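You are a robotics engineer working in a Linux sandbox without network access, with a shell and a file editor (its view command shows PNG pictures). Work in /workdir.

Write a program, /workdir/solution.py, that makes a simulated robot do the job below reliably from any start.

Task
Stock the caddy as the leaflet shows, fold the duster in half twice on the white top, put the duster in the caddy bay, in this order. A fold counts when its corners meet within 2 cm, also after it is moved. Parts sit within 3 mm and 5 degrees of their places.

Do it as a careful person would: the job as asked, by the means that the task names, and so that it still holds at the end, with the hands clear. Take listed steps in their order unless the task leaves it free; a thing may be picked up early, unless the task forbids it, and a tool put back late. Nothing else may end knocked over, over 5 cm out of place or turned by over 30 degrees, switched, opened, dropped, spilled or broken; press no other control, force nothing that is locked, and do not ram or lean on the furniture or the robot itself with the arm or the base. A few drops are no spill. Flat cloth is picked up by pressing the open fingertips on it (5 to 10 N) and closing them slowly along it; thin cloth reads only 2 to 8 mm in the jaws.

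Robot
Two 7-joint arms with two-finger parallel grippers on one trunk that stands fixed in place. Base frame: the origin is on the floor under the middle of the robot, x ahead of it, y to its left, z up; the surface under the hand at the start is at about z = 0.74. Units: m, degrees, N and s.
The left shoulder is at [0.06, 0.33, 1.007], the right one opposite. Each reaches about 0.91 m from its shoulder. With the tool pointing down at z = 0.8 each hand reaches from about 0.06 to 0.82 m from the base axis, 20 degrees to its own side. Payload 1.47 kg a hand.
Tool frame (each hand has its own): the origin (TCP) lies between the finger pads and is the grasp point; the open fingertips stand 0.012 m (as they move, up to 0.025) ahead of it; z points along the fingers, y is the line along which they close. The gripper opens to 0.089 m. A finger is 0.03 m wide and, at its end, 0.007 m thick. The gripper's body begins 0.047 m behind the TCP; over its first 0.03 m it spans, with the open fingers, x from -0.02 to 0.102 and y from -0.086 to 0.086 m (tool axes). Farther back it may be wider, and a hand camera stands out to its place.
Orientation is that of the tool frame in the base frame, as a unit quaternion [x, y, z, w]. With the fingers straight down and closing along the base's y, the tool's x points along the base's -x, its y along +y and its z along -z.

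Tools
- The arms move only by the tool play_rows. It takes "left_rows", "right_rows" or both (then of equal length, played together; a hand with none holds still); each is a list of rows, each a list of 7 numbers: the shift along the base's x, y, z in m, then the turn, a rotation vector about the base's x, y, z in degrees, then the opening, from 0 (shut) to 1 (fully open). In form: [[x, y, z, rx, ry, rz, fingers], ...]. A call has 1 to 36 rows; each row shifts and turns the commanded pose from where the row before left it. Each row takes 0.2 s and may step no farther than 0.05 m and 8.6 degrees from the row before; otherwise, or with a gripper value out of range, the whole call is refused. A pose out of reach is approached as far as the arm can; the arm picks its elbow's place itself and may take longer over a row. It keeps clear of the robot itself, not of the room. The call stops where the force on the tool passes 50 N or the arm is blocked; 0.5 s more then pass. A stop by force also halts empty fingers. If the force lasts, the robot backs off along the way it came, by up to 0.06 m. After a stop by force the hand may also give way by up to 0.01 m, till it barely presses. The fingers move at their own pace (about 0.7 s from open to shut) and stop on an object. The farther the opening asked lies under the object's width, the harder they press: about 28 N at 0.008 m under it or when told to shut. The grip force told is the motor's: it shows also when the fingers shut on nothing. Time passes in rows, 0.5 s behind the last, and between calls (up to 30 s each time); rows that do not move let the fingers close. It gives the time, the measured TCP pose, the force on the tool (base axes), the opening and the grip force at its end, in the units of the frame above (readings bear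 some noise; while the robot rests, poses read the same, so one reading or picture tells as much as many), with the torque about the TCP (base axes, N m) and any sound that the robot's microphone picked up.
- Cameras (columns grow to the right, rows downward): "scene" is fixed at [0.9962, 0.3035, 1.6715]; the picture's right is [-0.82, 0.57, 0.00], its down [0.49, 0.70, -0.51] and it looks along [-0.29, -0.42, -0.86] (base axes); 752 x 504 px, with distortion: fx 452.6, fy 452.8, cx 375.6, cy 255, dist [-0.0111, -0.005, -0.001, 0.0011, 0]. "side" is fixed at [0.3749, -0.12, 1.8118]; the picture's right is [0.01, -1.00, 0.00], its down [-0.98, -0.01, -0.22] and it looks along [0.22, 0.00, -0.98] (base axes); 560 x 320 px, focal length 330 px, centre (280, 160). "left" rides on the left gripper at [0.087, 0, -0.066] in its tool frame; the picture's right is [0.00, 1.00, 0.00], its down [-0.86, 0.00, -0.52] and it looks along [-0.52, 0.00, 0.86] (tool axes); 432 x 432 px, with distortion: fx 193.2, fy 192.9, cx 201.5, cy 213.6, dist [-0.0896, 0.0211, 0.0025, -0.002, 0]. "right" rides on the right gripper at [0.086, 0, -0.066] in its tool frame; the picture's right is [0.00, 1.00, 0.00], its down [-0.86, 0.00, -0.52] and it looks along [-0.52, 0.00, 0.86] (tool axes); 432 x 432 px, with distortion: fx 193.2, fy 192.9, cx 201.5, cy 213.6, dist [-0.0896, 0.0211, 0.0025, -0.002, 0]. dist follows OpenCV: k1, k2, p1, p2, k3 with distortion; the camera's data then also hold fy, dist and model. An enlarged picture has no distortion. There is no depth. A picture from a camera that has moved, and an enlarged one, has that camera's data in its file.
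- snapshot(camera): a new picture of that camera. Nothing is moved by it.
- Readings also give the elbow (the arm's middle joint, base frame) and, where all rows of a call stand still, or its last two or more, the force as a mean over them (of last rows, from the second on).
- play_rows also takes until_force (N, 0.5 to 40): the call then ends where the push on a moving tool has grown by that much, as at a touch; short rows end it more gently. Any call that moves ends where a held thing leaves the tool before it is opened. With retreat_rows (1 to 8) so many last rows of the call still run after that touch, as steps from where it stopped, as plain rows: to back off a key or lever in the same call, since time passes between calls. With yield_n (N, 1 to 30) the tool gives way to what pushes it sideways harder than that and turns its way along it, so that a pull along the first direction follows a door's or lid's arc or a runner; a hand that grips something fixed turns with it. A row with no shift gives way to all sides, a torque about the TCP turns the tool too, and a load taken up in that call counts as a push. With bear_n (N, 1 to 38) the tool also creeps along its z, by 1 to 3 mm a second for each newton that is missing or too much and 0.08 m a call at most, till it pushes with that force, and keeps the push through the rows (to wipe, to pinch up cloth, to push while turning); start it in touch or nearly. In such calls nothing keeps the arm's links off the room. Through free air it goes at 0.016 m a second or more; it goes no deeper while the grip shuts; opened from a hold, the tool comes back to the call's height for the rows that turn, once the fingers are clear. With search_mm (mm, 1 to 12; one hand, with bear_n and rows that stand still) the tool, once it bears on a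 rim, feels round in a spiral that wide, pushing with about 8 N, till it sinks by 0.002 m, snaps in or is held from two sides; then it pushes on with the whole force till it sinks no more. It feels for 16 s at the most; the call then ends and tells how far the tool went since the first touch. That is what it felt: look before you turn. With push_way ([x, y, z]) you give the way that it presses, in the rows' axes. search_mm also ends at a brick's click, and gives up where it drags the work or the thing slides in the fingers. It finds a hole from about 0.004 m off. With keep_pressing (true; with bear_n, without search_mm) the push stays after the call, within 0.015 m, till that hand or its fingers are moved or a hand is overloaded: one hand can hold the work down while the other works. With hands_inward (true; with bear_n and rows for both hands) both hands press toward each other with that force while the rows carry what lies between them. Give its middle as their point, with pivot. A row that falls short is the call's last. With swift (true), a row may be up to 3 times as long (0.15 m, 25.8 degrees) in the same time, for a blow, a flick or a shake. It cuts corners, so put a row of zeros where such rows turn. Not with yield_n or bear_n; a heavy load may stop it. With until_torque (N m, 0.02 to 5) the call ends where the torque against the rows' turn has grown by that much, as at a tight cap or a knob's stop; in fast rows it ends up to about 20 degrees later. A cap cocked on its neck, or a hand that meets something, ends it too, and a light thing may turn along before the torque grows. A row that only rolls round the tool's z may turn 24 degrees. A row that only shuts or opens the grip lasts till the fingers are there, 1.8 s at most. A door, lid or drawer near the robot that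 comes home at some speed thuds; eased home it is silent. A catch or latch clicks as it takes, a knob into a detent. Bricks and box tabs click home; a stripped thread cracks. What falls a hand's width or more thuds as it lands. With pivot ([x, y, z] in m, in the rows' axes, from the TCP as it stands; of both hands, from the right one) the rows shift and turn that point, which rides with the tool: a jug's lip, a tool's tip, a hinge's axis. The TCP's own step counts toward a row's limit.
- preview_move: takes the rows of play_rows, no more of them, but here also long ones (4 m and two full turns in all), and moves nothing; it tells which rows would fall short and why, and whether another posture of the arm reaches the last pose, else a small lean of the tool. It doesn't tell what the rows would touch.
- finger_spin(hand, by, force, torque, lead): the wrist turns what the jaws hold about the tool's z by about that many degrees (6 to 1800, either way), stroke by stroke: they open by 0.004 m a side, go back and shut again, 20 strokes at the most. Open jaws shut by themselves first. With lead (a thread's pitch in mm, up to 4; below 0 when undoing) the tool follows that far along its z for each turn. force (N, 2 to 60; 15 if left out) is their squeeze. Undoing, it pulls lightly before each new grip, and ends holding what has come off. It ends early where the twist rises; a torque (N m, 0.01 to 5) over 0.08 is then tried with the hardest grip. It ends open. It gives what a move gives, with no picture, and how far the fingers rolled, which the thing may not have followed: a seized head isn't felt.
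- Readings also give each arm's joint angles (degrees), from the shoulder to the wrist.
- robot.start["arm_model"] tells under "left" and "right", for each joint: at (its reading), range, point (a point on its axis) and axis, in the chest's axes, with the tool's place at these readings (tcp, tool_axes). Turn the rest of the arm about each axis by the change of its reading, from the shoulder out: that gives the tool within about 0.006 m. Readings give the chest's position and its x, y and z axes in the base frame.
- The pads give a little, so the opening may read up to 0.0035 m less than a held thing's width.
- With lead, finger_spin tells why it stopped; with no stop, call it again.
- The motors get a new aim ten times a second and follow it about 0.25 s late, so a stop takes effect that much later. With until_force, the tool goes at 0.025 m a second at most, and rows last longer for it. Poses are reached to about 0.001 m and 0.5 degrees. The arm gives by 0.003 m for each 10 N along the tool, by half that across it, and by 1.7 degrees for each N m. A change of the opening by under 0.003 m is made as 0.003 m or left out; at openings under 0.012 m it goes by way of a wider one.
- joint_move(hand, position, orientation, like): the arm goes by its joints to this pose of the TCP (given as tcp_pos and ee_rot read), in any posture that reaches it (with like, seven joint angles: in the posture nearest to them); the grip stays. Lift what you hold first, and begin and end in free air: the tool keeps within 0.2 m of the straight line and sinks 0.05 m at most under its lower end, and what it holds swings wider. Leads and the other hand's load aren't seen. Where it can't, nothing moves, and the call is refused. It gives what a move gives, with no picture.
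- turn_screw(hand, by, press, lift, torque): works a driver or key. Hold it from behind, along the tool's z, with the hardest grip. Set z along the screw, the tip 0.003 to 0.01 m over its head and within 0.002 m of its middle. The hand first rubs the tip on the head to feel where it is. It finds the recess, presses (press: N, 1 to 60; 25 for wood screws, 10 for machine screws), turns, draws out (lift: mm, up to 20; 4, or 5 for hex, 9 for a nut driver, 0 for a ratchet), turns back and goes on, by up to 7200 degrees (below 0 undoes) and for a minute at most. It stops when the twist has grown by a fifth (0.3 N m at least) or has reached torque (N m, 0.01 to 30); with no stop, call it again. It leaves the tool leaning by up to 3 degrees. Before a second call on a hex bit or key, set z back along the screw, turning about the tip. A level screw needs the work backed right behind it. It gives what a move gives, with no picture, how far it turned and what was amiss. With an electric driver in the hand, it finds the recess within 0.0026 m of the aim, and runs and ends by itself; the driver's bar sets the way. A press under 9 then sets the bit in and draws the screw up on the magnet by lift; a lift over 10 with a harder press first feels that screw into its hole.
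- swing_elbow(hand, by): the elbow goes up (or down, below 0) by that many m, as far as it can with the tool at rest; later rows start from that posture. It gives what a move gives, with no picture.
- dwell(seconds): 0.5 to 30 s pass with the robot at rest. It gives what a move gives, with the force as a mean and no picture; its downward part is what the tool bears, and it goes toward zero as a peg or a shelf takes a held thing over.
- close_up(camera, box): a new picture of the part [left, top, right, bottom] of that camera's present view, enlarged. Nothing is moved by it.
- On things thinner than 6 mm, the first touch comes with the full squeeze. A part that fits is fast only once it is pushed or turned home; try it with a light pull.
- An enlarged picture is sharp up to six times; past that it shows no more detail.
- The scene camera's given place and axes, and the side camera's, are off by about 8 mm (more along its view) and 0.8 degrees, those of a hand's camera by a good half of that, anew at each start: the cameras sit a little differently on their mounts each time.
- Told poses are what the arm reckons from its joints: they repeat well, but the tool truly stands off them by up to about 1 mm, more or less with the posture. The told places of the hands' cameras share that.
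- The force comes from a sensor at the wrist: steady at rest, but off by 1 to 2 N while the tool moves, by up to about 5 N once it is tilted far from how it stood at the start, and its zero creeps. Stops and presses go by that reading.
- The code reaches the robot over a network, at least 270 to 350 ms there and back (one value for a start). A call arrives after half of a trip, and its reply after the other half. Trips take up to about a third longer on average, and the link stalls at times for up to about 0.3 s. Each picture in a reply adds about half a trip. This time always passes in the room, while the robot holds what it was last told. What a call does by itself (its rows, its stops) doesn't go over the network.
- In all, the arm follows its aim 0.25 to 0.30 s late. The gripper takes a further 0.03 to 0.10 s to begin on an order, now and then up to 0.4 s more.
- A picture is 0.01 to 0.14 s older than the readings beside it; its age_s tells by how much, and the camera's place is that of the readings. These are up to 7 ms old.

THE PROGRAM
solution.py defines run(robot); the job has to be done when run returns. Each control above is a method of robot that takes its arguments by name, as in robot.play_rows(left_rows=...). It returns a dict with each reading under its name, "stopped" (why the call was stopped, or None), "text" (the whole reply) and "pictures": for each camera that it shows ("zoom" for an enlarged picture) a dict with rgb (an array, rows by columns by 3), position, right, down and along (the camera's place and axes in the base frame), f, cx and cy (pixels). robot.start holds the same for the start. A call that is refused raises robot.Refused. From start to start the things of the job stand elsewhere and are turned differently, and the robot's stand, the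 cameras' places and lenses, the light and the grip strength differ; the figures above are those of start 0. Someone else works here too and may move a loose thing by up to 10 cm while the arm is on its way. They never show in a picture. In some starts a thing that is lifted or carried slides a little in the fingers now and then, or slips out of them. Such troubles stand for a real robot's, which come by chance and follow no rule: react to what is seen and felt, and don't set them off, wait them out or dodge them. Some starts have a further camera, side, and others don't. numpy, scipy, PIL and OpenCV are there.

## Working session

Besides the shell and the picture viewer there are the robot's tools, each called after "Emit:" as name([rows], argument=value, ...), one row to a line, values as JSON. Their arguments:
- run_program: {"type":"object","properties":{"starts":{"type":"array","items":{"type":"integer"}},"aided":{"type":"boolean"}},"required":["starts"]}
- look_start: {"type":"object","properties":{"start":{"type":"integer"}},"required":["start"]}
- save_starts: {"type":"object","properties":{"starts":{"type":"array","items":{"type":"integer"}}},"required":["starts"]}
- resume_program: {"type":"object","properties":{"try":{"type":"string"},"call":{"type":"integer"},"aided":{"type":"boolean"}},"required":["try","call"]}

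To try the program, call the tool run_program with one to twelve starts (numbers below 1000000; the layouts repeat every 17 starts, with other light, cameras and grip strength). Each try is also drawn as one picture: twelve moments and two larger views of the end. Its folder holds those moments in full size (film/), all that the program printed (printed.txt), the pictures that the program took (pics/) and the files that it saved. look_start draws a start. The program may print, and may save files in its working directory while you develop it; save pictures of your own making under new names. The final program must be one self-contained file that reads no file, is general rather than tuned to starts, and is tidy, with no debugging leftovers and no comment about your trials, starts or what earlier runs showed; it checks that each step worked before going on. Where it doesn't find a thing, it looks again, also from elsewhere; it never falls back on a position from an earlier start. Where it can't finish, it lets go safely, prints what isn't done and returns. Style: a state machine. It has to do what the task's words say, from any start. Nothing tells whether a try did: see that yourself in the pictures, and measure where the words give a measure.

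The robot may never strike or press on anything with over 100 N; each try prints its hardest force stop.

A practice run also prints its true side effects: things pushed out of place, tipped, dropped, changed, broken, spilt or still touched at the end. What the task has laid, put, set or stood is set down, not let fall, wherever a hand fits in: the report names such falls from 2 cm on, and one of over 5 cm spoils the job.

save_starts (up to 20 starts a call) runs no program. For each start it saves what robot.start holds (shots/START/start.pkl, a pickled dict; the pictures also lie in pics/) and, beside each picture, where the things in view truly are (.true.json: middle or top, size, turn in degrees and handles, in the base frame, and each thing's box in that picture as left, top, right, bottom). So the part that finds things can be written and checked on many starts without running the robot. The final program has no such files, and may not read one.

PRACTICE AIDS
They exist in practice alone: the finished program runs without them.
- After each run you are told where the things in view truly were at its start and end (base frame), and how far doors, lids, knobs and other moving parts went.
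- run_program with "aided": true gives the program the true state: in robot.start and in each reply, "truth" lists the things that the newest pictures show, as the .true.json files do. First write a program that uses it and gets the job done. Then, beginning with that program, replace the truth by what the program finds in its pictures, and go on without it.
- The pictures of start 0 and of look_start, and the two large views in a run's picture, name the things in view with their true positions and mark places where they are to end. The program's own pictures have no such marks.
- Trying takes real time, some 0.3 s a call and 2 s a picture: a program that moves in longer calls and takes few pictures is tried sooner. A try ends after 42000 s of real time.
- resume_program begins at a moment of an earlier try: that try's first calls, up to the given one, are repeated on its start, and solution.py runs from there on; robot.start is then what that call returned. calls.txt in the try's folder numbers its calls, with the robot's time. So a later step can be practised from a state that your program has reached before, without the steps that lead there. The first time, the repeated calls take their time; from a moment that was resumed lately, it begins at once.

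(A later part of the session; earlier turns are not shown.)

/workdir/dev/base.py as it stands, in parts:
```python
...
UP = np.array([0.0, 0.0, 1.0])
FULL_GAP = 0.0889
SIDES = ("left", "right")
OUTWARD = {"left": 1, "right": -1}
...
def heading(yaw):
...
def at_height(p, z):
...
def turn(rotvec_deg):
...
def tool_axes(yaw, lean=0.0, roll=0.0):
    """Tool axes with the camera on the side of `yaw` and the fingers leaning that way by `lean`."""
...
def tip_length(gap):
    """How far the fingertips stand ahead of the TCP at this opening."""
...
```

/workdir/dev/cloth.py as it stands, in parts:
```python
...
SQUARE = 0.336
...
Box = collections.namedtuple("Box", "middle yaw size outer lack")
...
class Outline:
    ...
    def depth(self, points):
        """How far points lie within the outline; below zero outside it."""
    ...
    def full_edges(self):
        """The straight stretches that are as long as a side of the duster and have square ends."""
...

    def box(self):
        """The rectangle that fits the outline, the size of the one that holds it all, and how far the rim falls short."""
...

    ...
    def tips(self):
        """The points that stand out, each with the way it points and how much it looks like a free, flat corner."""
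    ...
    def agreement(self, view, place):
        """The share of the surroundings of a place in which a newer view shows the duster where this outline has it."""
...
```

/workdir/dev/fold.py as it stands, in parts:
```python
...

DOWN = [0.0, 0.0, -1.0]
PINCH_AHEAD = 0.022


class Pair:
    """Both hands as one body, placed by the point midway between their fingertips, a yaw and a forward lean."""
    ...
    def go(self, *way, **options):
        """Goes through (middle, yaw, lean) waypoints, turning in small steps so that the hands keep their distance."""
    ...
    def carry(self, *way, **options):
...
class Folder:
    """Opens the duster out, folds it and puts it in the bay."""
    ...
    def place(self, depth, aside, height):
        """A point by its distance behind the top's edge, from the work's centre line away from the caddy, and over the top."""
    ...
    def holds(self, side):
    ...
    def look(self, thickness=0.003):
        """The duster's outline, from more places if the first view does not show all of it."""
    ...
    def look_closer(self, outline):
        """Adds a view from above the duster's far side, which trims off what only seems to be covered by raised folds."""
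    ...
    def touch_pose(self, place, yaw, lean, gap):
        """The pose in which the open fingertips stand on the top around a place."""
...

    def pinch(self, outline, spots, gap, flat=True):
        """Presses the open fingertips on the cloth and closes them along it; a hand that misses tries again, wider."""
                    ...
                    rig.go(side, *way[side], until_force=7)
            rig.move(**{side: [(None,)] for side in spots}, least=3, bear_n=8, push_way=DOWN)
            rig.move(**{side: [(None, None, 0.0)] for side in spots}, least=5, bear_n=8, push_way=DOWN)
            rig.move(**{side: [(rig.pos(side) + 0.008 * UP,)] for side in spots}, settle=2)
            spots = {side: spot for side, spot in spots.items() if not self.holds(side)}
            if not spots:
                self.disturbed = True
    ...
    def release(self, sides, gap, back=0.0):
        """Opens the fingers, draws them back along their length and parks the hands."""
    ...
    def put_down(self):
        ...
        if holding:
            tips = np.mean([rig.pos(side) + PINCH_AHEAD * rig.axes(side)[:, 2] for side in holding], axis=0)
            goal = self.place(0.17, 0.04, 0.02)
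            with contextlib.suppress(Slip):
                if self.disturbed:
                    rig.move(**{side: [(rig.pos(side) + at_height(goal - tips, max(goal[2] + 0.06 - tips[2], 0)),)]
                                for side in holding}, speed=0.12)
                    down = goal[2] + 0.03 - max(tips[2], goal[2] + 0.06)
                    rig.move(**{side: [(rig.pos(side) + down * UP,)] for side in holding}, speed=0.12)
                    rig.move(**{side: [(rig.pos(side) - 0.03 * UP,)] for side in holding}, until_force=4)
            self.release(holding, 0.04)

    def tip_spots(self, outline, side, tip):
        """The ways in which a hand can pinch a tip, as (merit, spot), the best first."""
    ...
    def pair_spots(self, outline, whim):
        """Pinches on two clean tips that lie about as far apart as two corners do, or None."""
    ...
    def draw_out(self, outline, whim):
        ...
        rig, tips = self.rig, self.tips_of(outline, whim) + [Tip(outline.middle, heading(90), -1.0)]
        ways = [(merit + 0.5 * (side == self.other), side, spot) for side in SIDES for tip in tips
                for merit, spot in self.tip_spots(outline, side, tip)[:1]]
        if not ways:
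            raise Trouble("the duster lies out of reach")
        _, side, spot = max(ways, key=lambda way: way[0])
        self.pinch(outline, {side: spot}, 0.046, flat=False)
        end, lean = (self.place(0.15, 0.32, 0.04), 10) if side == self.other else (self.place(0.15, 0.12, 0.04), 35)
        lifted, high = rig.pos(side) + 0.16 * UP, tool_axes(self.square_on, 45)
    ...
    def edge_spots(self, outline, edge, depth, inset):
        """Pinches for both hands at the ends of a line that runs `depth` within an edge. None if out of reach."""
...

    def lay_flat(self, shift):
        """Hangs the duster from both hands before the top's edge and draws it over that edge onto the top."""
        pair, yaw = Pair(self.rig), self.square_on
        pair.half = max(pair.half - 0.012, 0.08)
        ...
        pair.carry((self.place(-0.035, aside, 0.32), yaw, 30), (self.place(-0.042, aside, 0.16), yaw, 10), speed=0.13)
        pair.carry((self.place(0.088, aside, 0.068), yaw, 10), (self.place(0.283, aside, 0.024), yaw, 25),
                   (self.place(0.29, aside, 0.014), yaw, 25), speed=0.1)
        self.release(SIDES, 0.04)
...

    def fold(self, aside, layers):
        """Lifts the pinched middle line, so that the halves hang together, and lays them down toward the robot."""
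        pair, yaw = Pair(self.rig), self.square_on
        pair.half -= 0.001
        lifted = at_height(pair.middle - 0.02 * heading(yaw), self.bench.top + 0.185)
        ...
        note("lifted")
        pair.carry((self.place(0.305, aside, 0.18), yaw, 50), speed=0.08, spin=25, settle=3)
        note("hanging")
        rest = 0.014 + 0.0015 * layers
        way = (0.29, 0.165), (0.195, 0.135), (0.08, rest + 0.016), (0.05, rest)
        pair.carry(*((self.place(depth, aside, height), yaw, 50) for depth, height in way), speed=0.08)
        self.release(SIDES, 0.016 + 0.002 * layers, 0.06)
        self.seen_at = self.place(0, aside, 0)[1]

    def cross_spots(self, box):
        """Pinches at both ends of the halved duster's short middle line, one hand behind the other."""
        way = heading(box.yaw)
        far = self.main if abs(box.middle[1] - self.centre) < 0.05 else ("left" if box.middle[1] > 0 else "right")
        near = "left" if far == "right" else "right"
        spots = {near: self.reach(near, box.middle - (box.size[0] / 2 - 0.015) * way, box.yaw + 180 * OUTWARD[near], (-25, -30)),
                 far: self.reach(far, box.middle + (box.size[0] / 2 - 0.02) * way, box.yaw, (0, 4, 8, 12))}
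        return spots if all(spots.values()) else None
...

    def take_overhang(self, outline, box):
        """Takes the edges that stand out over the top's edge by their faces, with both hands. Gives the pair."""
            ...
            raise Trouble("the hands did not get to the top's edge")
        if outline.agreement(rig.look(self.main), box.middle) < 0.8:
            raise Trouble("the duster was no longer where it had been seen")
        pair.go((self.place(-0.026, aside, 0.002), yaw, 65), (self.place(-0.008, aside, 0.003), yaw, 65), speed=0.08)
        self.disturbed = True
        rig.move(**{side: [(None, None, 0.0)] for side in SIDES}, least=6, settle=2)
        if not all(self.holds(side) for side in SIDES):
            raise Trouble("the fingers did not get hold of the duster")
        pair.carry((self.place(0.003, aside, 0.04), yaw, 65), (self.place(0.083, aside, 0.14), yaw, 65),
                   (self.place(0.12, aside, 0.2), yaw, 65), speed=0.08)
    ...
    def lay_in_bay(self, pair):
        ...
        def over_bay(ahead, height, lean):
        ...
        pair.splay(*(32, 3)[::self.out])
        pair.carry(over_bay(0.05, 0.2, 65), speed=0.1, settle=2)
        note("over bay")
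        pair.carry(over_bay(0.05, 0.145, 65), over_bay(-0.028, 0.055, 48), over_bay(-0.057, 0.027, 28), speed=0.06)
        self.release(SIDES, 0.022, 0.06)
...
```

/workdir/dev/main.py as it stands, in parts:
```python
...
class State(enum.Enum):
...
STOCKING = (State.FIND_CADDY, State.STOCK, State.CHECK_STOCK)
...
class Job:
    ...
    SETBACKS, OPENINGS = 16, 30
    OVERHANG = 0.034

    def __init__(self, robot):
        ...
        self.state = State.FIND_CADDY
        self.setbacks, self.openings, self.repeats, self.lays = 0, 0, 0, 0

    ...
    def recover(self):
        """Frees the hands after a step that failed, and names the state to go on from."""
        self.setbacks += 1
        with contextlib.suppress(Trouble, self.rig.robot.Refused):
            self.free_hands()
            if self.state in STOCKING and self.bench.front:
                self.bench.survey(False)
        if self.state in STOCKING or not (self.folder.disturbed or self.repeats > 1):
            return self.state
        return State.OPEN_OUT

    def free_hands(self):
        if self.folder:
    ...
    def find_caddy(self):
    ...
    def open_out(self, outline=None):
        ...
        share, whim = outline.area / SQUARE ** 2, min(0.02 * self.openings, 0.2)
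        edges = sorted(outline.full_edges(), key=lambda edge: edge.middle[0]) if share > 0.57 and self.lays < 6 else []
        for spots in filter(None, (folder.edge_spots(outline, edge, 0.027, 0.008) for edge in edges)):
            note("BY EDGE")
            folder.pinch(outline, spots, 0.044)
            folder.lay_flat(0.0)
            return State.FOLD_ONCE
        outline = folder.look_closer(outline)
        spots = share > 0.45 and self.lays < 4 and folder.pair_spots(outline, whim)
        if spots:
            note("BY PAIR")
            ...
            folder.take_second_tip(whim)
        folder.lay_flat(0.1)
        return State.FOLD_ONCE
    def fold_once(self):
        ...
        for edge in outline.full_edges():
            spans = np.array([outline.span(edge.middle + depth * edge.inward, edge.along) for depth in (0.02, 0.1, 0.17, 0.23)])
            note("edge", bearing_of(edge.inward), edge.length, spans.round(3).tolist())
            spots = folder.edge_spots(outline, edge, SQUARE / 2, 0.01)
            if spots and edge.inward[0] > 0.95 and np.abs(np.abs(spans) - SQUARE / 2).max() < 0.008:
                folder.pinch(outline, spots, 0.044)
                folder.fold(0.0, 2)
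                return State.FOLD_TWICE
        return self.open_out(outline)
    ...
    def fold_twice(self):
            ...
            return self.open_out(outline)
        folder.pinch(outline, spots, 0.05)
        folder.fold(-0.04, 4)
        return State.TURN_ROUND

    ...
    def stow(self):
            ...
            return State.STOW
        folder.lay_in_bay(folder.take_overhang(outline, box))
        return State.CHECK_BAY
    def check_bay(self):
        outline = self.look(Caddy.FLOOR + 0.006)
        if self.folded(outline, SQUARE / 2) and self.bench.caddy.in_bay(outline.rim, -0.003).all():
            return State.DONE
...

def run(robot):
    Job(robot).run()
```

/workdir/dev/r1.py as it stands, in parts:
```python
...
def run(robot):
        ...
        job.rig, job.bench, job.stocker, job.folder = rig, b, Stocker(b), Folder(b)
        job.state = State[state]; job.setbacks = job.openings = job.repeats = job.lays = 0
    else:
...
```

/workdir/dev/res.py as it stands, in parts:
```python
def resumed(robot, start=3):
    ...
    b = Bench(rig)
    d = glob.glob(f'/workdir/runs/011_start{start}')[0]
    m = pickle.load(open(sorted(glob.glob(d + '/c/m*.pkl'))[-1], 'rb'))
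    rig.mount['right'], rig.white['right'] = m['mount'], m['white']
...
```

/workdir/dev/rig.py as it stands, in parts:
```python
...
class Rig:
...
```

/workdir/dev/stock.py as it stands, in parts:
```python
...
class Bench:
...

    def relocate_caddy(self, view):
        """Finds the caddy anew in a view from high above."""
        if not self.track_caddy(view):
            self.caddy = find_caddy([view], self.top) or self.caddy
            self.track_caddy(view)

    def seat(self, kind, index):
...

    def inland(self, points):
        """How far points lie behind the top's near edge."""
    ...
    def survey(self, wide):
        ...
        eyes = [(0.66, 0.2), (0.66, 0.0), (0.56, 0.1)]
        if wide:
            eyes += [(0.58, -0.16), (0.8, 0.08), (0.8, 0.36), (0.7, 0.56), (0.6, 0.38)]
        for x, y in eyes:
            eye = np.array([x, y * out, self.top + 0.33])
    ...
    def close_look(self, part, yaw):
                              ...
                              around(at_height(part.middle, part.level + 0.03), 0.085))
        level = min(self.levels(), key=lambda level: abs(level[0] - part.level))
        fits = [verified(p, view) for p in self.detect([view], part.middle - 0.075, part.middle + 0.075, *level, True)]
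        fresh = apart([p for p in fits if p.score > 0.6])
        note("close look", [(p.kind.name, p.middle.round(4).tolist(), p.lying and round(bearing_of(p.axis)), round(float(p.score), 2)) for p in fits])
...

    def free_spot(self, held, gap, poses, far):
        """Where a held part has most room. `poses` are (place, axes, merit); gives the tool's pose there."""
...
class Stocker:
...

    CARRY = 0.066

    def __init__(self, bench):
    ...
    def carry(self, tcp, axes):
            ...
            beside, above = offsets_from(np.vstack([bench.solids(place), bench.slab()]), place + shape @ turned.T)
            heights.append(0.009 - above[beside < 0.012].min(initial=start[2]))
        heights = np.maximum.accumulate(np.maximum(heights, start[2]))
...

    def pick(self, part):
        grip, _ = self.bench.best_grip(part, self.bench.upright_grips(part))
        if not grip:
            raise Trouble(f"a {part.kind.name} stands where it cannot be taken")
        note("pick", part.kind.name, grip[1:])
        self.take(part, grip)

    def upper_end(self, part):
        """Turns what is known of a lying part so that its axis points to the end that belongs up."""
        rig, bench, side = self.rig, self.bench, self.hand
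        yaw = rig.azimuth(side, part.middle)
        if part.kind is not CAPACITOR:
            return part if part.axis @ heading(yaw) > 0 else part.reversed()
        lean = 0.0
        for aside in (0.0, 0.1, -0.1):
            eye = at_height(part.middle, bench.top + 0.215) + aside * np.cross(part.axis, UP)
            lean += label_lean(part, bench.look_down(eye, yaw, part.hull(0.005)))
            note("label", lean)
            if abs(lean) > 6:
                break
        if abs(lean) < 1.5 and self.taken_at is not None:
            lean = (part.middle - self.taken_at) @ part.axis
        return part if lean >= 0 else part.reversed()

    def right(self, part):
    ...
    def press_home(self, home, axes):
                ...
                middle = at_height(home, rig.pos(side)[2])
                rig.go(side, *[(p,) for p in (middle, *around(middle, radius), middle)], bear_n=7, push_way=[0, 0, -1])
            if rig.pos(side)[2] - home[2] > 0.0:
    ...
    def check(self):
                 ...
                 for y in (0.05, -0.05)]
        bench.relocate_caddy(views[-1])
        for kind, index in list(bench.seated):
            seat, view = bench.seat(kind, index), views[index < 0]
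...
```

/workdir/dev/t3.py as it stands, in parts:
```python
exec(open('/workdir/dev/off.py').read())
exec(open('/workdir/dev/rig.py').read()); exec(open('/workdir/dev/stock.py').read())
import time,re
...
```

View /workdir/v/a.png

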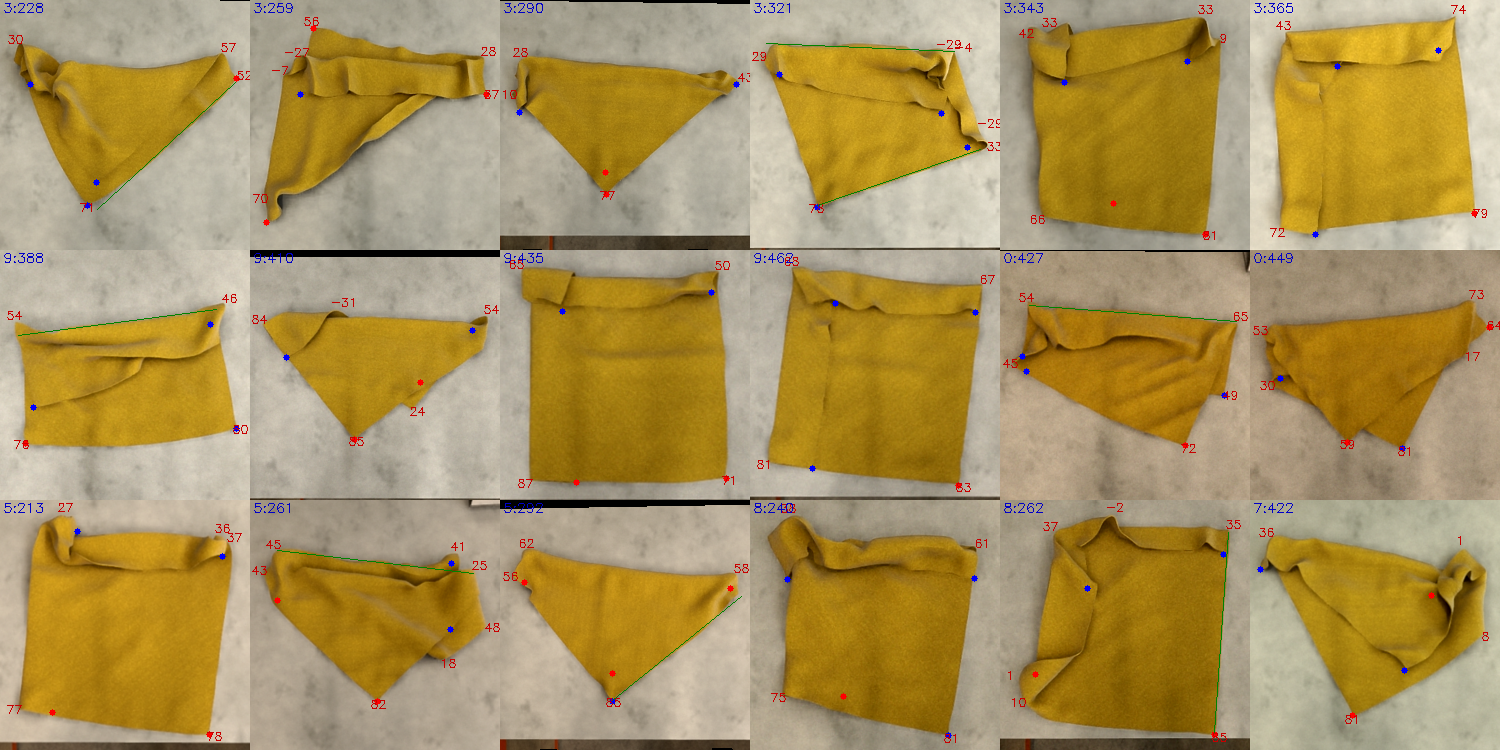

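```bash
cd /workdir/dev; python3 - <<'E'
def sub(f, *pairs):
    s=open(f).read()
    for a,b in pairs:
        assert s.count(a)==1,(f,a,s.count(a))
        s=s.replace(a,b)
    open(f,'w').write(s)
sub('stock.py',
("heights.append(0.009 - above","heights.append(0.019 - above"),
("    CARRY = 0.066\n","    CARRY = 0.072\n"),
('''    def relocate_caddy(self, view):
        """Finds the caddy anew in a view from high above."""
        if not self.track_caddy(view):
            self.caddy = find_caddy([view], self.top) or self.caddy
            self.track_caddy(view)
''','''    def relocate_caddy(self):
        """Finds the caddy anew from high above."""
        views = []
        for aside in (0.0, 0.12, -0.12):
            eye = self.caddy.world([-0.16, aside, 0.3])
            views.append(self.look_down(eye, 0, around(at_height(eye, self.top) + [0.06, 0, 0], 0.3)))
            if self.track_caddy(views[-1]):
                return
            self.caddy = find_caddy(views, self.top) or self.caddy
            if self.track_caddy(views[-1]):
                return
'''),
('''        if wide:
            self.relocate_caddy(views[-3])
''',''),
("        bench.relocate_caddy(views[-1])\n","        if not bench.track_caddy(views[-1]):\n            raise Trouble(\"the caddy was no longer where it had been seen\")\n"),
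('''        level = min(self.levels(), key=lambda level: abs(level[0] - part.level))
        fits = [verified(p, view) for p in self.detect([view], part.middle - 0.075, part.middle + 0.075, *level, True)]
''','''        finds = self.detect([view], part.middle - 0.075, part.middle + 0.075, *self.level_of(part), True)
        fits = [verified(p, view) for p in finds]
'''),
('''    def inland(self, points):''','''    def level_of(self, part):
        return min(self.levels(), key=lambda level: abs(level[0] - part.level))

    def inland(self, points):'''),
('''    def free_spot(self, held, gap, poses, far):''','''    def pressing_grips(self, part, way):
        """Poses with the shut fingertips on top of a part."""
        top = at_height(part.middle, part.hull()[:, 2].max())
        for lean, shift, yaw in itertools.product((0, 15, 30), (0.0, 0.005), range(-120, 121, 10)):
            tcp = top + shift * way - tool_axes(yaw, lean) @ [-0.012 * (lean > 0), 0, tip_length(0.0)]
            yield Grip(tcp, yaw, lean, 0.0, 0.0), -0.0002 * lean - 0.3 * shift - 0.00001 * abs(yaw)

    def way_out(self, part, distance):
        """The way in which a part gains most room if it is slid that far."""
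        solids, allowed = self.solids(part.middle, part), self.level_of(part)[1]
        solids = solids[solids[:, 2] > part.level + 0.004]

        def room(way):
            path = at_height(part.middle, -1.0) + np.linspace(0.25, 1, 4)[:, None] * distance * way
            return offsets_from(solids, path)[0].min(0).sum() - (~allowed(path[:, :2])).sum()

        return max(spokes(16), key=room)

    def free_spot(self, held, gap, poses, far):'''),
('''    def pick(self, part):
        grip, _ = self.bench.best_grip(part, self.bench.upright_grips(part))
        if not grip:
            raise Trouble(f"a {part.kind.name} stands where it cannot be taken")
        note("pick", part.kind.name, grip[1:])
        self.take(part, grip)
''','''    def pick(self, part):
        """Takes a standing part. If the fingers have no room for that, only slides it free, and says no."""
        grip, _ = self.bench.best_grip(part, self.bench.upright_grips(part))
        note("pick", part.kind.name, grip and grip[1:])
        if grip:
            self.take(part, grip)
        else:
            self.slide_free(part)
        return bool(grip)

    def slide_free(self, part):
        """Presses the shut fingertips on a part and slides it to where it has more room."""
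        rig, bench, side = self.rig, self.bench, self.hand
        way = bench.way_out(part, 0.04)
        grip, _ = bench.best_grip(part, bench.pressing_grips(part, way))
        note("slide", part.middle, way, grip)
        if not grip:
            raise Trouble(f"a {part.kind.name} is where it cannot be taken")
        bench.travel(at_height(grip.tcp, bench.top + 0.11), tool_axes(grip.yaw, grip.lean), 0.0)
        rig.go(side, (grip.tcp - 0.005 * UP,), until_force=3)
        if abs(rig.pos(side)[2] - grip.tcp[2]) < 0.004:
            rig.go(side, (rig.pos(side) + 0.04 * way,), speed=0.025, bear_n=4, push_way=DOWN)
        bench.rise(side, 0.125)
'''),
('''        if not grip:
            raise Trouble(f"the fallen {kind.name} cannot be taken")
''','''        if not grip:
            return self.slide_free(part)
'''),
("push_way=[0, 0, -1]","push_way=DOWN"),
)
sub('base.py',("FULL_GAP =","DOWN = [0.0, 0.0, -1.0]\nFULL_GAP ="))
sub('fold.py',("DOWN = [0.0, 0.0, -1.0]\nPINCH_AHEAD = 0.022\n","PINCH_AHEAD = 0.022\nONE_LAYER, TWO_LAYERS = 0.0014, 0.0032\n"),
("def pinch(self, outline, spots, gap, flat=True):","def pinch(self, outline, spots, gap, flat=True, thickness=ONE_LAYER):"),
('''            rig.move(**{side: [(None, None, 0.0)] for side in spots}, least=5, bear_n=8, push_way=DOWN)
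            rig.move(**{side: [(rig.pos(side) + 0.008 * UP,)] for side in spots}, settle=2)
            spots = {side: spot for side, spot in spots.items() if not self.holds(side)}
''','''            with contextlib.suppress(Slip):
                rig.move(**{side: [(None, None, 0.0)] for side in spots}, least=5, settle=2, bear_n=8, push_way=DOWN)
                rig.move(**{side: [(rig.pos(side) + 0.008 * UP,)] for side in spots}, settle=2)
            note("gaps", [rig.gap(side) for side in spots])
            spots = {side: spot for side, spot in spots.items() if rig.gap(side) < thickness}
'''),
('''            tips = np.mean([rig.pos(side) + PINCH_AHEAD * rig.axes(side)[:, 2] for side in holding], axis=0)
            goal = self.place(0.17, 0.04, 0.02)
            with contextlib.suppress(Slip):
                if self.disturbed:
                    rig.move(**{side: [(rig.pos(side) + at_height(goal - tips, max(goal[2] + 0.06 - tips[2], 0)),)]
                                for side in holding}, speed=0.12)
                    down = goal[2] + 0.03 - max(tips[2], goal[2] + 0.06)
                    rig.move(**{side: [(rig.pos(side) + down * UP,)] for side in holding}, speed=0.12)
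                    rig.move(**{side: [(rig.pos(side) - 0.03 * UP,)] for side in holding}, until_force=4)
''','''            tips = np.mean([rig.pos(side) + PINCH_AHEAD * rig.axes(side)[:, 2] for side in holding], axis=0)
            aside = 0.08 + 0.08 * self.out * np.mean([OUTWARD[side] for side in holding])
            way = at_height(tips, self.bench.top + 0.3), self.place(0.13, aside - 0.15 / len(holding), 0.39), self.place(0.15, aside, 0.06)
            with contextlib.suppress(Slip):
                if self.disturbed:
                    rig.move(**{side: [(rig.pos(side) + point - tips,) for point in way] for side in holding}, speed=0.12)
                    rig.move(**{side: [(rig.pos(side) - 0.04 * UP,)] for side in holding}, until_force=4)
'''),
('''        ways = [(merit + 0.5 * (side == self.other), side, spot) for side in SIDES for tip in tips
                for merit, spot in self.tip_spots(outline, side, tip)[:1]]
        if not ways:
            raise Trouble("the duster lies out of reach")
        _, side, spot = max(ways, key=lambda way: way[0])
        self.pinch(outline, {side: spot}, 0.046, flat=False)
''','''        ways = sorted(((merit - 0.5 * (side == self.main), side, spot) for side in SIDES for tip in tips
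                       for merit, spot in self.tip_spots(outline, side, tip)[:1]), key=lambda way: -way[0])
        if not ways:
            raise Trouble("the duster lies out of reach")
        _, side, spot = ways[0]
        self.pinch(outline, {side: spot}, 0.046, flat=False)
        if rig.gap(side) > TWO_LAYERS and len(ways) > 1 and ways[1][0] > 0.5:
            self.release([side], 0.046)
            _, side, spot = ways[1]
            self.pinch(outline, {side: spot}, 0.046, flat=False)
'''),
('''    def lay_flat(self, shift):
        """Hangs the duster from both hands before the top's edge and draws it over that edge onto the top."""
''','''    def lay_flat(self, shift, depth):
        """Hangs the duster from both hands before the top's edge and draws it over that edge, that far onto the top."""
'''),
('''(self.place(0.283, aside, 0.024), yaw, 25),
                   (self.place(0.29, aside, 0.014), yaw, 25), speed=0.1)''','''(self.place(depth - 0.007, aside, 0.024), yaw, 25),
                   (self.place(depth, aside, 0.014), yaw, 25), speed=0.1)'''),
('''    def fold(self, aside, layers):
        """Lifts the pinched middle line, so that the halves hang together, and lays them down toward the robot."""
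        pair, yaw = Pair(self.rig), self.square_on
''','''    def fold(self, end, yaw, layers, loop=0.0):
        """Lifts the pinched middle line, so that the halves hang together, and lays them down backward to a place."""
        pair = Pair(self.rig)
'''),
('''        pair.carry((self.place(0.305, aside, 0.18), yaw, 50), speed=0.08, spin=25, settle=3)
        note("hanging")
        rest = 0.014 + 0.0015 * layers
        way = (0.29, 0.165), (0.195, 0.135), (0.08, rest + 0.016), (0.05, rest)
        pair.carry(*((self.place(depth, aside, height), yaw, 50) for depth, height in way), speed=0.08)
        self.release(SIDES, 0.016 + 0.002 * layers, 0.06)
        self.seen_at = self.place(0, aside, 0)[1]
''','''        rest = 0.014 + 0.0015 * layers
        way = (0.255, 0.18), (0.24, 0.165 - loop), (0.145, 0.135 - loop), (0.03, rest + 0.016), (0.0, rest)
        way = [(end + ahead * heading(yaw) + height * UP, yaw, 50) for ahead, height in way]
        pair.carry(way[0], speed=0.08, spin=25, settle=3)
        note("hanging")
        pair.carry(*way[1:], speed=0.08)
        self.release(SIDES, 0.016 + 0.002 * layers, 0.06)
        self.seen_at = end[1]
'''),
('''        far = self.main if abs(box.middle[1] - self.centre) < 0.05 else ("left" if box.middle[1] > 0 else "right")
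        near = "left" if far == "right" else "right"
''','''        near, far = self.other, self.main
'''),
("box.yaw + 180 * OUTWARD[near], (-25, -30)),","box.yaw + 180 * self.out, (-25,)),"),
("box.yaw, (0, 4, 8, 12))}","box.yaw, (0, 4, 8, 12, 16))}"),
("    def take_overhang(self, outline, box):","    def take_overhang(self, box):"),
('''        if outline.agreement(rig.look(self.main), box.middle) < 0.8:
            raise Trouble("the duster was no longer where it had been seen")
        pair.go((self.place(-0.026, aside, 0.002)''','''        pair.go((self.place(-0.026, aside, 0.002)'''),
('''        if not all(self.holds(side) for side in SIDES):
            raise Trouble("the fingers did not get hold of the duster")
        pair.carry((self.place(0.003''','''        note("gaps", [rig.gap(side) for side in SIDES])
        if min(rig.gap(side) for side in SIDES) < TWO_LAYERS:
            self.disturbed = False
            raise Trouble("the fingers did not get hold of all layers")
        pair.carry((self.place(0.003'''),
)
sub('cloth.py',('''    def box(self):''','''    def crisp(self, edge):
        """Whether the outline fills both corners at the ends of an edge."""
        corners = edge.middle + np.outer((-0.5, 0.5), edge.along) * edge.length
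        note("crisp", self.depth(corners).round(4))
        return self.depth(corners).min() > -0.006

    def box(self):'''))
sub('main.py',
("self.setbacks, self.openings, self.repeats, self.lays = 0, 0, 0, 0","self.setbacks, self.openings, self.repeats, self.lays, self.by_edge = 0, 0, 0, 0, False"),
('''            if self.state in STOCKING and self.bench.front:
                self.bench.survey(False)
''','''            if self.state in STOCKING and self.bench.front:
                self.bench.relocate_caddy()
                self.bench.survey(False)
'''),
('''            self.setbacks += 1
            self.bench.survey(True)
        elif part.lying:
            self.setbacks += 0.5
            self.stocker.right(part)
            self.bench.survey(False)
        else:
            self.stocker.pick(part)
            self.stocker.place(index)
''','''            self.setbacks += 1
            self.bench.survey(True)
        elif not part.lying and self.stocker.pick(part):
            self.stocker.place(index)
        else:
            self.setbacks += 0.5
            if part.lying:
                self.stocker.right(part)
            self.bench.survey(False)
'''),
('''        edges = sorted(outline.full_edges(), key=lambda edge: edge.middle[0]) if share > 0.57 and self.lays < 6 else []
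        for spots in filter(None, (folder.edge_spots(outline, edge, 0.027, 0.008) for edge in edges)):
            note("BY EDGE")
            folder.pinch(outline, spots, 0.044)
            folder.lay_flat(0.0)
            return State.FOLD_ONCE
        outline = folder.look_closer(outline)
        spots = share > 0.45 and self.lays < 4 and folder.pair_spots(outline, whim)
''','''        edges = [edge for edge in outline.full_edges() if edge.length > self.WHOLE or not self.by_edge]
        edges = sorted(edges, key=lambda edge: (edge.length < self.WHOLE, edge.middle[0])) if share > 0.57 and self.lays < 6 else []
        self.by_edge = False
        for spots in filter(None, (folder.edge_spots(outline, edge, self.FLAP, 0.008) for edge in edges)):
            note("BY EDGE")
            folder.pinch(outline, spots, 0.044)
            folder.lay_flat(0.0, SQUARE - self.FLAP - 0.015)
            self.by_edge = True
            return State.FOLD_ONCE
        outline = folder.look_closer(outline)
        spots = share > 0.45 and self.lays < 2 and folder.pair_spots(outline, whim)
'''),
("folder.lay_flat(0.1)","folder.lay_flat(0.1, 0.29)"),
("    OVERHANG = 0.034\n","    WHOLE, FLAP, OVERHANG = SQUARE - 0.014, 0.06, 0.034\n"),
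("for depth in (0.02, 0.1, 0.17, 0.23)])","for depth in (0.02, 0.1, 0.17, 0.21)])"),
('''            if spots and edge.inward[0] > 0.95 and np.abs(np.abs(spans) - SQUARE / 2).max() < 0.008:
                folder.pinch(outline, spots, 0.044)
                folder.fold(0.0, 2)
''','''            square = edge.length > self.WHOLE and outline.crisp(edge) and np.abs(np.abs(spans) - SQUARE / 2).max() < 0.018
            if spots and self.by_edge and edge.inward[0] > 0.95 and square:
                self.by_edge = False
                folder.pinch(outline, spots, 0.044)
                folder.fold(folder.place(0.085, 0.05, 0.0), folder.square_on - 15 * folder.out, 2)
'''),
('''        folder.pinch(outline, spots, 0.05)
        folder.fold(-0.04, 4)
''','''        gap = variant('gap2', [0.036, 0.05, 0.064, 0.078])
        folder.pinch(outline, spots, gap, thickness=TWO_LAYERS)
        folder.fold(folder.place(0.05, -0.04, 0.0), folder.square_on, 4, (gap - 0.05) / 2)
'''),
("folder.take_overhang(outline, box)","folder.take_overhang(box)"),
)
s=open('r1.py').read()
s=s.replace("job.setbacks = job.openings = job.repeats = job.lays = 0","job.setbacks = job.openings = job.repeats = job.lays = 0; job.by_edge = True")
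s=s.replace("def run(robot):","""import random
def variant(name, values):
    v = random.SystemRandom().choice(values); note('VARIANT', name, v); return v
_check_bay = Job.check_bay
def check_bay(self):
    nxt = _check_bay(self)
    if nxt is State.DONE:
        note('SUCCESS'); print('in bay', self.rig.state['time_s'])
        if AGAIN and self.openings < self.OPENINGS - 3: self.lays = 9; return State.OPEN_OUT
    return nxt
Job.check_bay = check_bay
def run(robot):""")
open('r1.py','w').write(s)
E
sed -i 's/LIMIT = ${4:-8}"/LIMIT = ${4:-8}; AGAIN = ${5:-0}"/' go; ./go 7 221 FOLD_ONCE 3; cat > t8.py <<'E'
import pickle
src=open('/workdir/solution.py').read().split('import pickle, os')[0]; exec(src)
def note(*a): pass
class R: start=pickle.load(open('/workdir/shots/3/start.pkl','rb'))
rig=Rig(R); b=Bench(rig); b.caddy=Caddy([0.857,-0.375,0.768],0.0); b.front=(0.4965,0); f=Folder(b)
end=f.place(.085,.05,0); yaw=-15
for a,h in ((.255,.18),(0,.017)):
    for s in SIDES:
        ax=turn([0,0,yaw])@turn([0,-50,0])@tool_axes(90*OUTWARD[s]); p=end+a*heading(yaw)+h*UP+OUTWARD[s]*.152*heading(yaw+90)-.022*ax[:,2]
        print(s,p.round(3),round(rig.slack(s,p,ax),3))
m=end+.084*heading(yaw)
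print(f.cross_spots(Box(at_height(m,0),yaw,np.array([.166,.336]),None,0)))
E
python3 t8.py
```

```text
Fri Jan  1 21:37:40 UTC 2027
left [0.851 0.155 0.934] 0.073
right [ 0.772 -0.138  0.934] 0.123
left [0.605 0.221 0.771] 0.301
right [ 0.526 -0.072  0.771] 0.287
None
```

```bash
cd /workdir/dev; cat >> t8.py <<'E'
for d,a,yaw in ((.085,.05,-15),(.078,.02,-15),(.075,0.0,-15),(.08,0.0,-20),(.05,0,0)):
    m=f.place(d,a,0)+.084*heading(yaw); far=m+.063*heading(yaw); near=m-.068*heading(yaw)
    print(d,a,yaw,far.round(3),'near rel yaw',round(180+yaw-rig.azimuth('left',near)),[round(min(rig.slack('right',f.touch_pose(far,yaw,l,.05)[0]+u*UP,tool_axes(yaw,l)) for u in(0,.09)),3) for l in (0,8,16,24)])
E
python3 t8.py | tail -5
```

```text
0.085 0.05 -15 [0.723 0.032 0.74 ] near rel yaw 191 [-0.04, -0.02, 0.004, 0.028]
0.078 0.02 -15 [0.716 0.002 0.74 ] near rel yaw 194 [-0.02, 0.001, 0.025, 0.05]
0.075 0.0 -15 [ 0.713 -0.018  0.74 ] near rel yaw 196 [-0.009, 0.013, 0.037, 0.063]
0.08 0.0 -20 [ 0.715 -0.03   0.74 ] near rel yaw 191 [-0.005, 0.016, 0.038, 0.062]
0.05 0 0 [0.694 0.02  0.74 ] near rel yaw 212 [-0.008, 0.016, 0.045, 0.075]
```

```bash
cd /workdir/dev; sed -i 's/folder.fold(folder.place(0.085, 0.05, 0.0), folder.square_on - 15 \* folder.out, 2)/folder.fold(folder.place(0.08, 0.01, 0.0), folder.square_on - 18 * folder.out, 2)/' main.py; sed -i 's/(0, 4, 8, 12, 16))/(0, 4, 8, 12, 16, 20))/' fold.py; sed -i 's/job.by_edge = True/job.by_edge = False/' r1.py; ./go 7 221 FOLD_ONCE 3; python3 - <<'E'
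s=open('/workdir/dev/res.py').read()
print('ok')
E
ls /workdir/runs/011_start7 2>/dev/null | head -2; sed -i "s|d = glob.glob(f'/workdir/runs/011_start{start}')\[0\]|d = glob.glob(f'/workdir/runs/041_start{start}')[0]|; s|m = pickle.load(open(sorted(glob.glob(d + '/c/m\*.pkl'))\[-1\], 'rb'))|m = [x for x in (pickle.load(open(f, 'rb')) for f in sorted(glob.glob(d + '/c/m*.pkl'))[-6:]) if x['side'] == 'right'][-1]|" res.py; ./go 7 221 FOLD_ONCE 3; ls /workdir/shots | tr '\n' ' '
```

```text
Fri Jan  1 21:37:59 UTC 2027
ok
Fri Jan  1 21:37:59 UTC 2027
0 1 10 11 12 13 14 15 16 2 3 4 5 6 7 8 9 
```

Emit:
resume_program(try="041_start7", call=220, aided=true)

```text
start 7: the program ran to its end; ended at 693 s after 103 calls; force stops 0; side effects: none; picture: runs/042_start7/film.png
truly, at the start (base frame, m): spare capacitor middle [0.561, -0.218, 0.766], turned -85.0 degrees; spare capacitor middle [0.648, -0.207, 0.766], turned -61.0 degrees; spare capacitor middle [0.597, -0.07, 0.766], turned -101.0 degrees; spare capacitor middle [0.749, -0.069, 0.766], turned -81.0 degrees; spare capacitor middle [0.76, -0.175, 0.766], turned -119.0 degrees; spare bearing middle [0.576, -0.139, 0.745], turned -58.0 degrees; spare bearing middle [0.647, -0.137, 0.745], turned -109.0 degrees; spare bearing middle [0.698, -0.052, 0.745], turned -93.0 degrees; rubber bobbin middle [0.573, -0.012, 0.753], turned -65.0 degrees; rubber bobbin middle [0.705, -0.163, 0.753], turned -113.0 degrees; duster middle [0.671, 0.211, 0.761], its own corners [[0.72, 0.25, 0.741], [0.786, 0.159, 0.742], [0.646, 0.246, 0.792], [0.588, 0.315, 0.744]], 22% lying open; white top top [0.845, -0.065, 0.74], turned -90.0 degrees; caddy bay top [0.649, -0.375, 0.746], turned -90.0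 degrees
truly, at the end (base frame, m): spare capacitor middle [0.859, -0.471, 0.772], turned -87.0 degrees; spare capacitor middle [0.859, -0.325, 0.772], turned -68.0 degrees; spare capacitor middle [0.859, -0.421, 0.772], turned -111.0 degrees; spare capacitor middle [0.858, -0.277, 0.772], turned -92.0 degrees; spare capacitor middle [0.859, -0.373, 0.772], turned -127.0 degrees; spare bearing middle [0.8, -0.277, 0.773], turned -71.0 degrees; spare bearing middle [0.8, -0.325, 0.773], turned -116.0 degrees; spare bearing middle [0.801, -0.373, 0.773], turned -105.0 degrees; rubber bobbin middle [0.801, -0.422, 0.781], turned -74.0 degrees; rubber bobbin middle [0.801, -0.47, 0.781], turned -122.0 degrees; duster middle [0.635, -0.366, 0.751], its own corners [[0.559, -0.285, 0.75], [0.563, -0.285, 0.747], [0.568, -0.28, 0.754], [0.56, -0.286, 0.752]], 25% lying open; white top top [0.845, -0.065, 0.74], turned -90.0 degrees; caddy bay top [0.652, -0.375, 0.746], turned -90.0 degrees; wooden caddy middle [0.712, -0.375, 0.769], turned -90.0 degrees
in bay 690.6
Done: the caddy is stocked and the duster lies folded in its bay.
```

```bash
cd /workdir/dev; python3 seq.py 042; python3 fe.py 042; ./ll 042 "# (gaps|VAR|crisp|box|edge)|reach|stopped" 150; python3 - <<'E'
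from PIL import Image
im=Image.open('/workdir/runs/042_start7/film.png'); im.crop((0,600,1280,1000)).save('/workdir/v/a.png')
E
```

```text
7 223:.65E 248:.76 F1@267[4,5] TU@288[10] ST@298[10] ST@307[11] CH@323[11]
7 ONClift [673,192,34] [689,196,37] [676,-140,29] [693,-137,33]
7 ONChang [874,108,28] [899,103,37] [771,-208,27] [793,-213,39]
7 FOLD_T267 [772,147,5] [772,146,1] [669,-170,3] [672,-173,1]
7 TWIlift [[2,2,27],[-8,-17,33],[5,11,33],[2,3,29]]
7 TWIhang [[-8,-1,23],[-18,4,26],[18,-6,38],[7,3,26]]
7 TURN_R288 [[2,1,3],[-5,3,1],[-3,-5,6],[4,2,4]]
7 CHECK_323 [[-3,-1,10],[0,-1,7],[5,4,14],[-2,-2,12]]
 # edge 25.770 .332 [[-.166,.166][-.167,.163][-.14,.16][-.043,.159]]
 # crisp [-.004 -.002]
 # gaps [.0,.002]
 # gaps [.003]
 # edge 3.309 .334 [[-.167,.167][-.165,.163][-.163,.161][-.162,.159]]
 # crisp [-.004 -.004]
 # gaps [.002,.002]
 # box [.646 .010] -17.651 [.165 .329] [.172 .336] .006
 # VARIANT gap2 .05
 # gaps [.005,.005]
 # box [ .619 -.016] -.791 [.169 .167] [.175 .172] .004
 # box [ .624 -.016] 1.708 [.171 .166 ] [.173 .169 ] .004
 # box [ .552 -.018] -.597 [.167 .166] [.171 .169] .004
 # gaps [.004,.015]
 # box [ .635 -.370] -5.015 [.160 .169] [.169 .174] .008
```

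View /workdir/v/a.png

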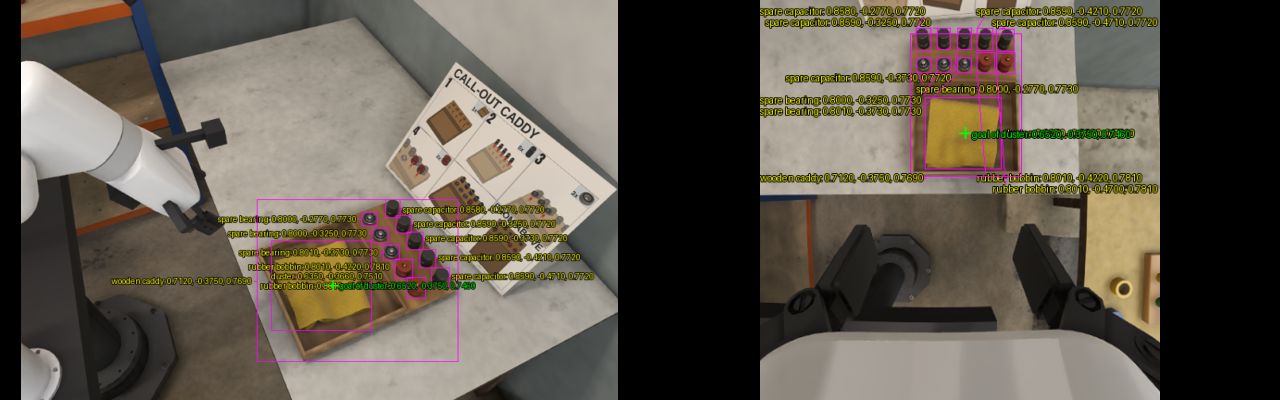

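```bash
cd /workdir/dev; python3 - <<'E'
s=open('fold.py').read()
s=s.replace("over_bay(0.05, 0.2, 65)","over_bay(0.06, 0.2, 65)").replace("over_bay(0.05, 0.145, 65), over_bay(-0.028, 0.055, 48), over_bay(-0.057, 0.027, 28)","over_bay(0.06, 0.145, 65), over_bay(-0.018, 0.055, 48), over_bay(-0.047, 0.027, 28)")
open('fold.py','w').write(s)
s=open('main.py').read()
s=s.replace("if self.folded(outline, SQUARE / 2) and self.bench.caddy.in_bay","if self.folded(outline, SQUARE / 2, 0.01) and self.bench.caddy.in_bay")
open('main.py','w').write(s)
E
./go 7 221 FOLD_ONCE 18 1
```

```text
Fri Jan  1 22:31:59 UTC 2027
```

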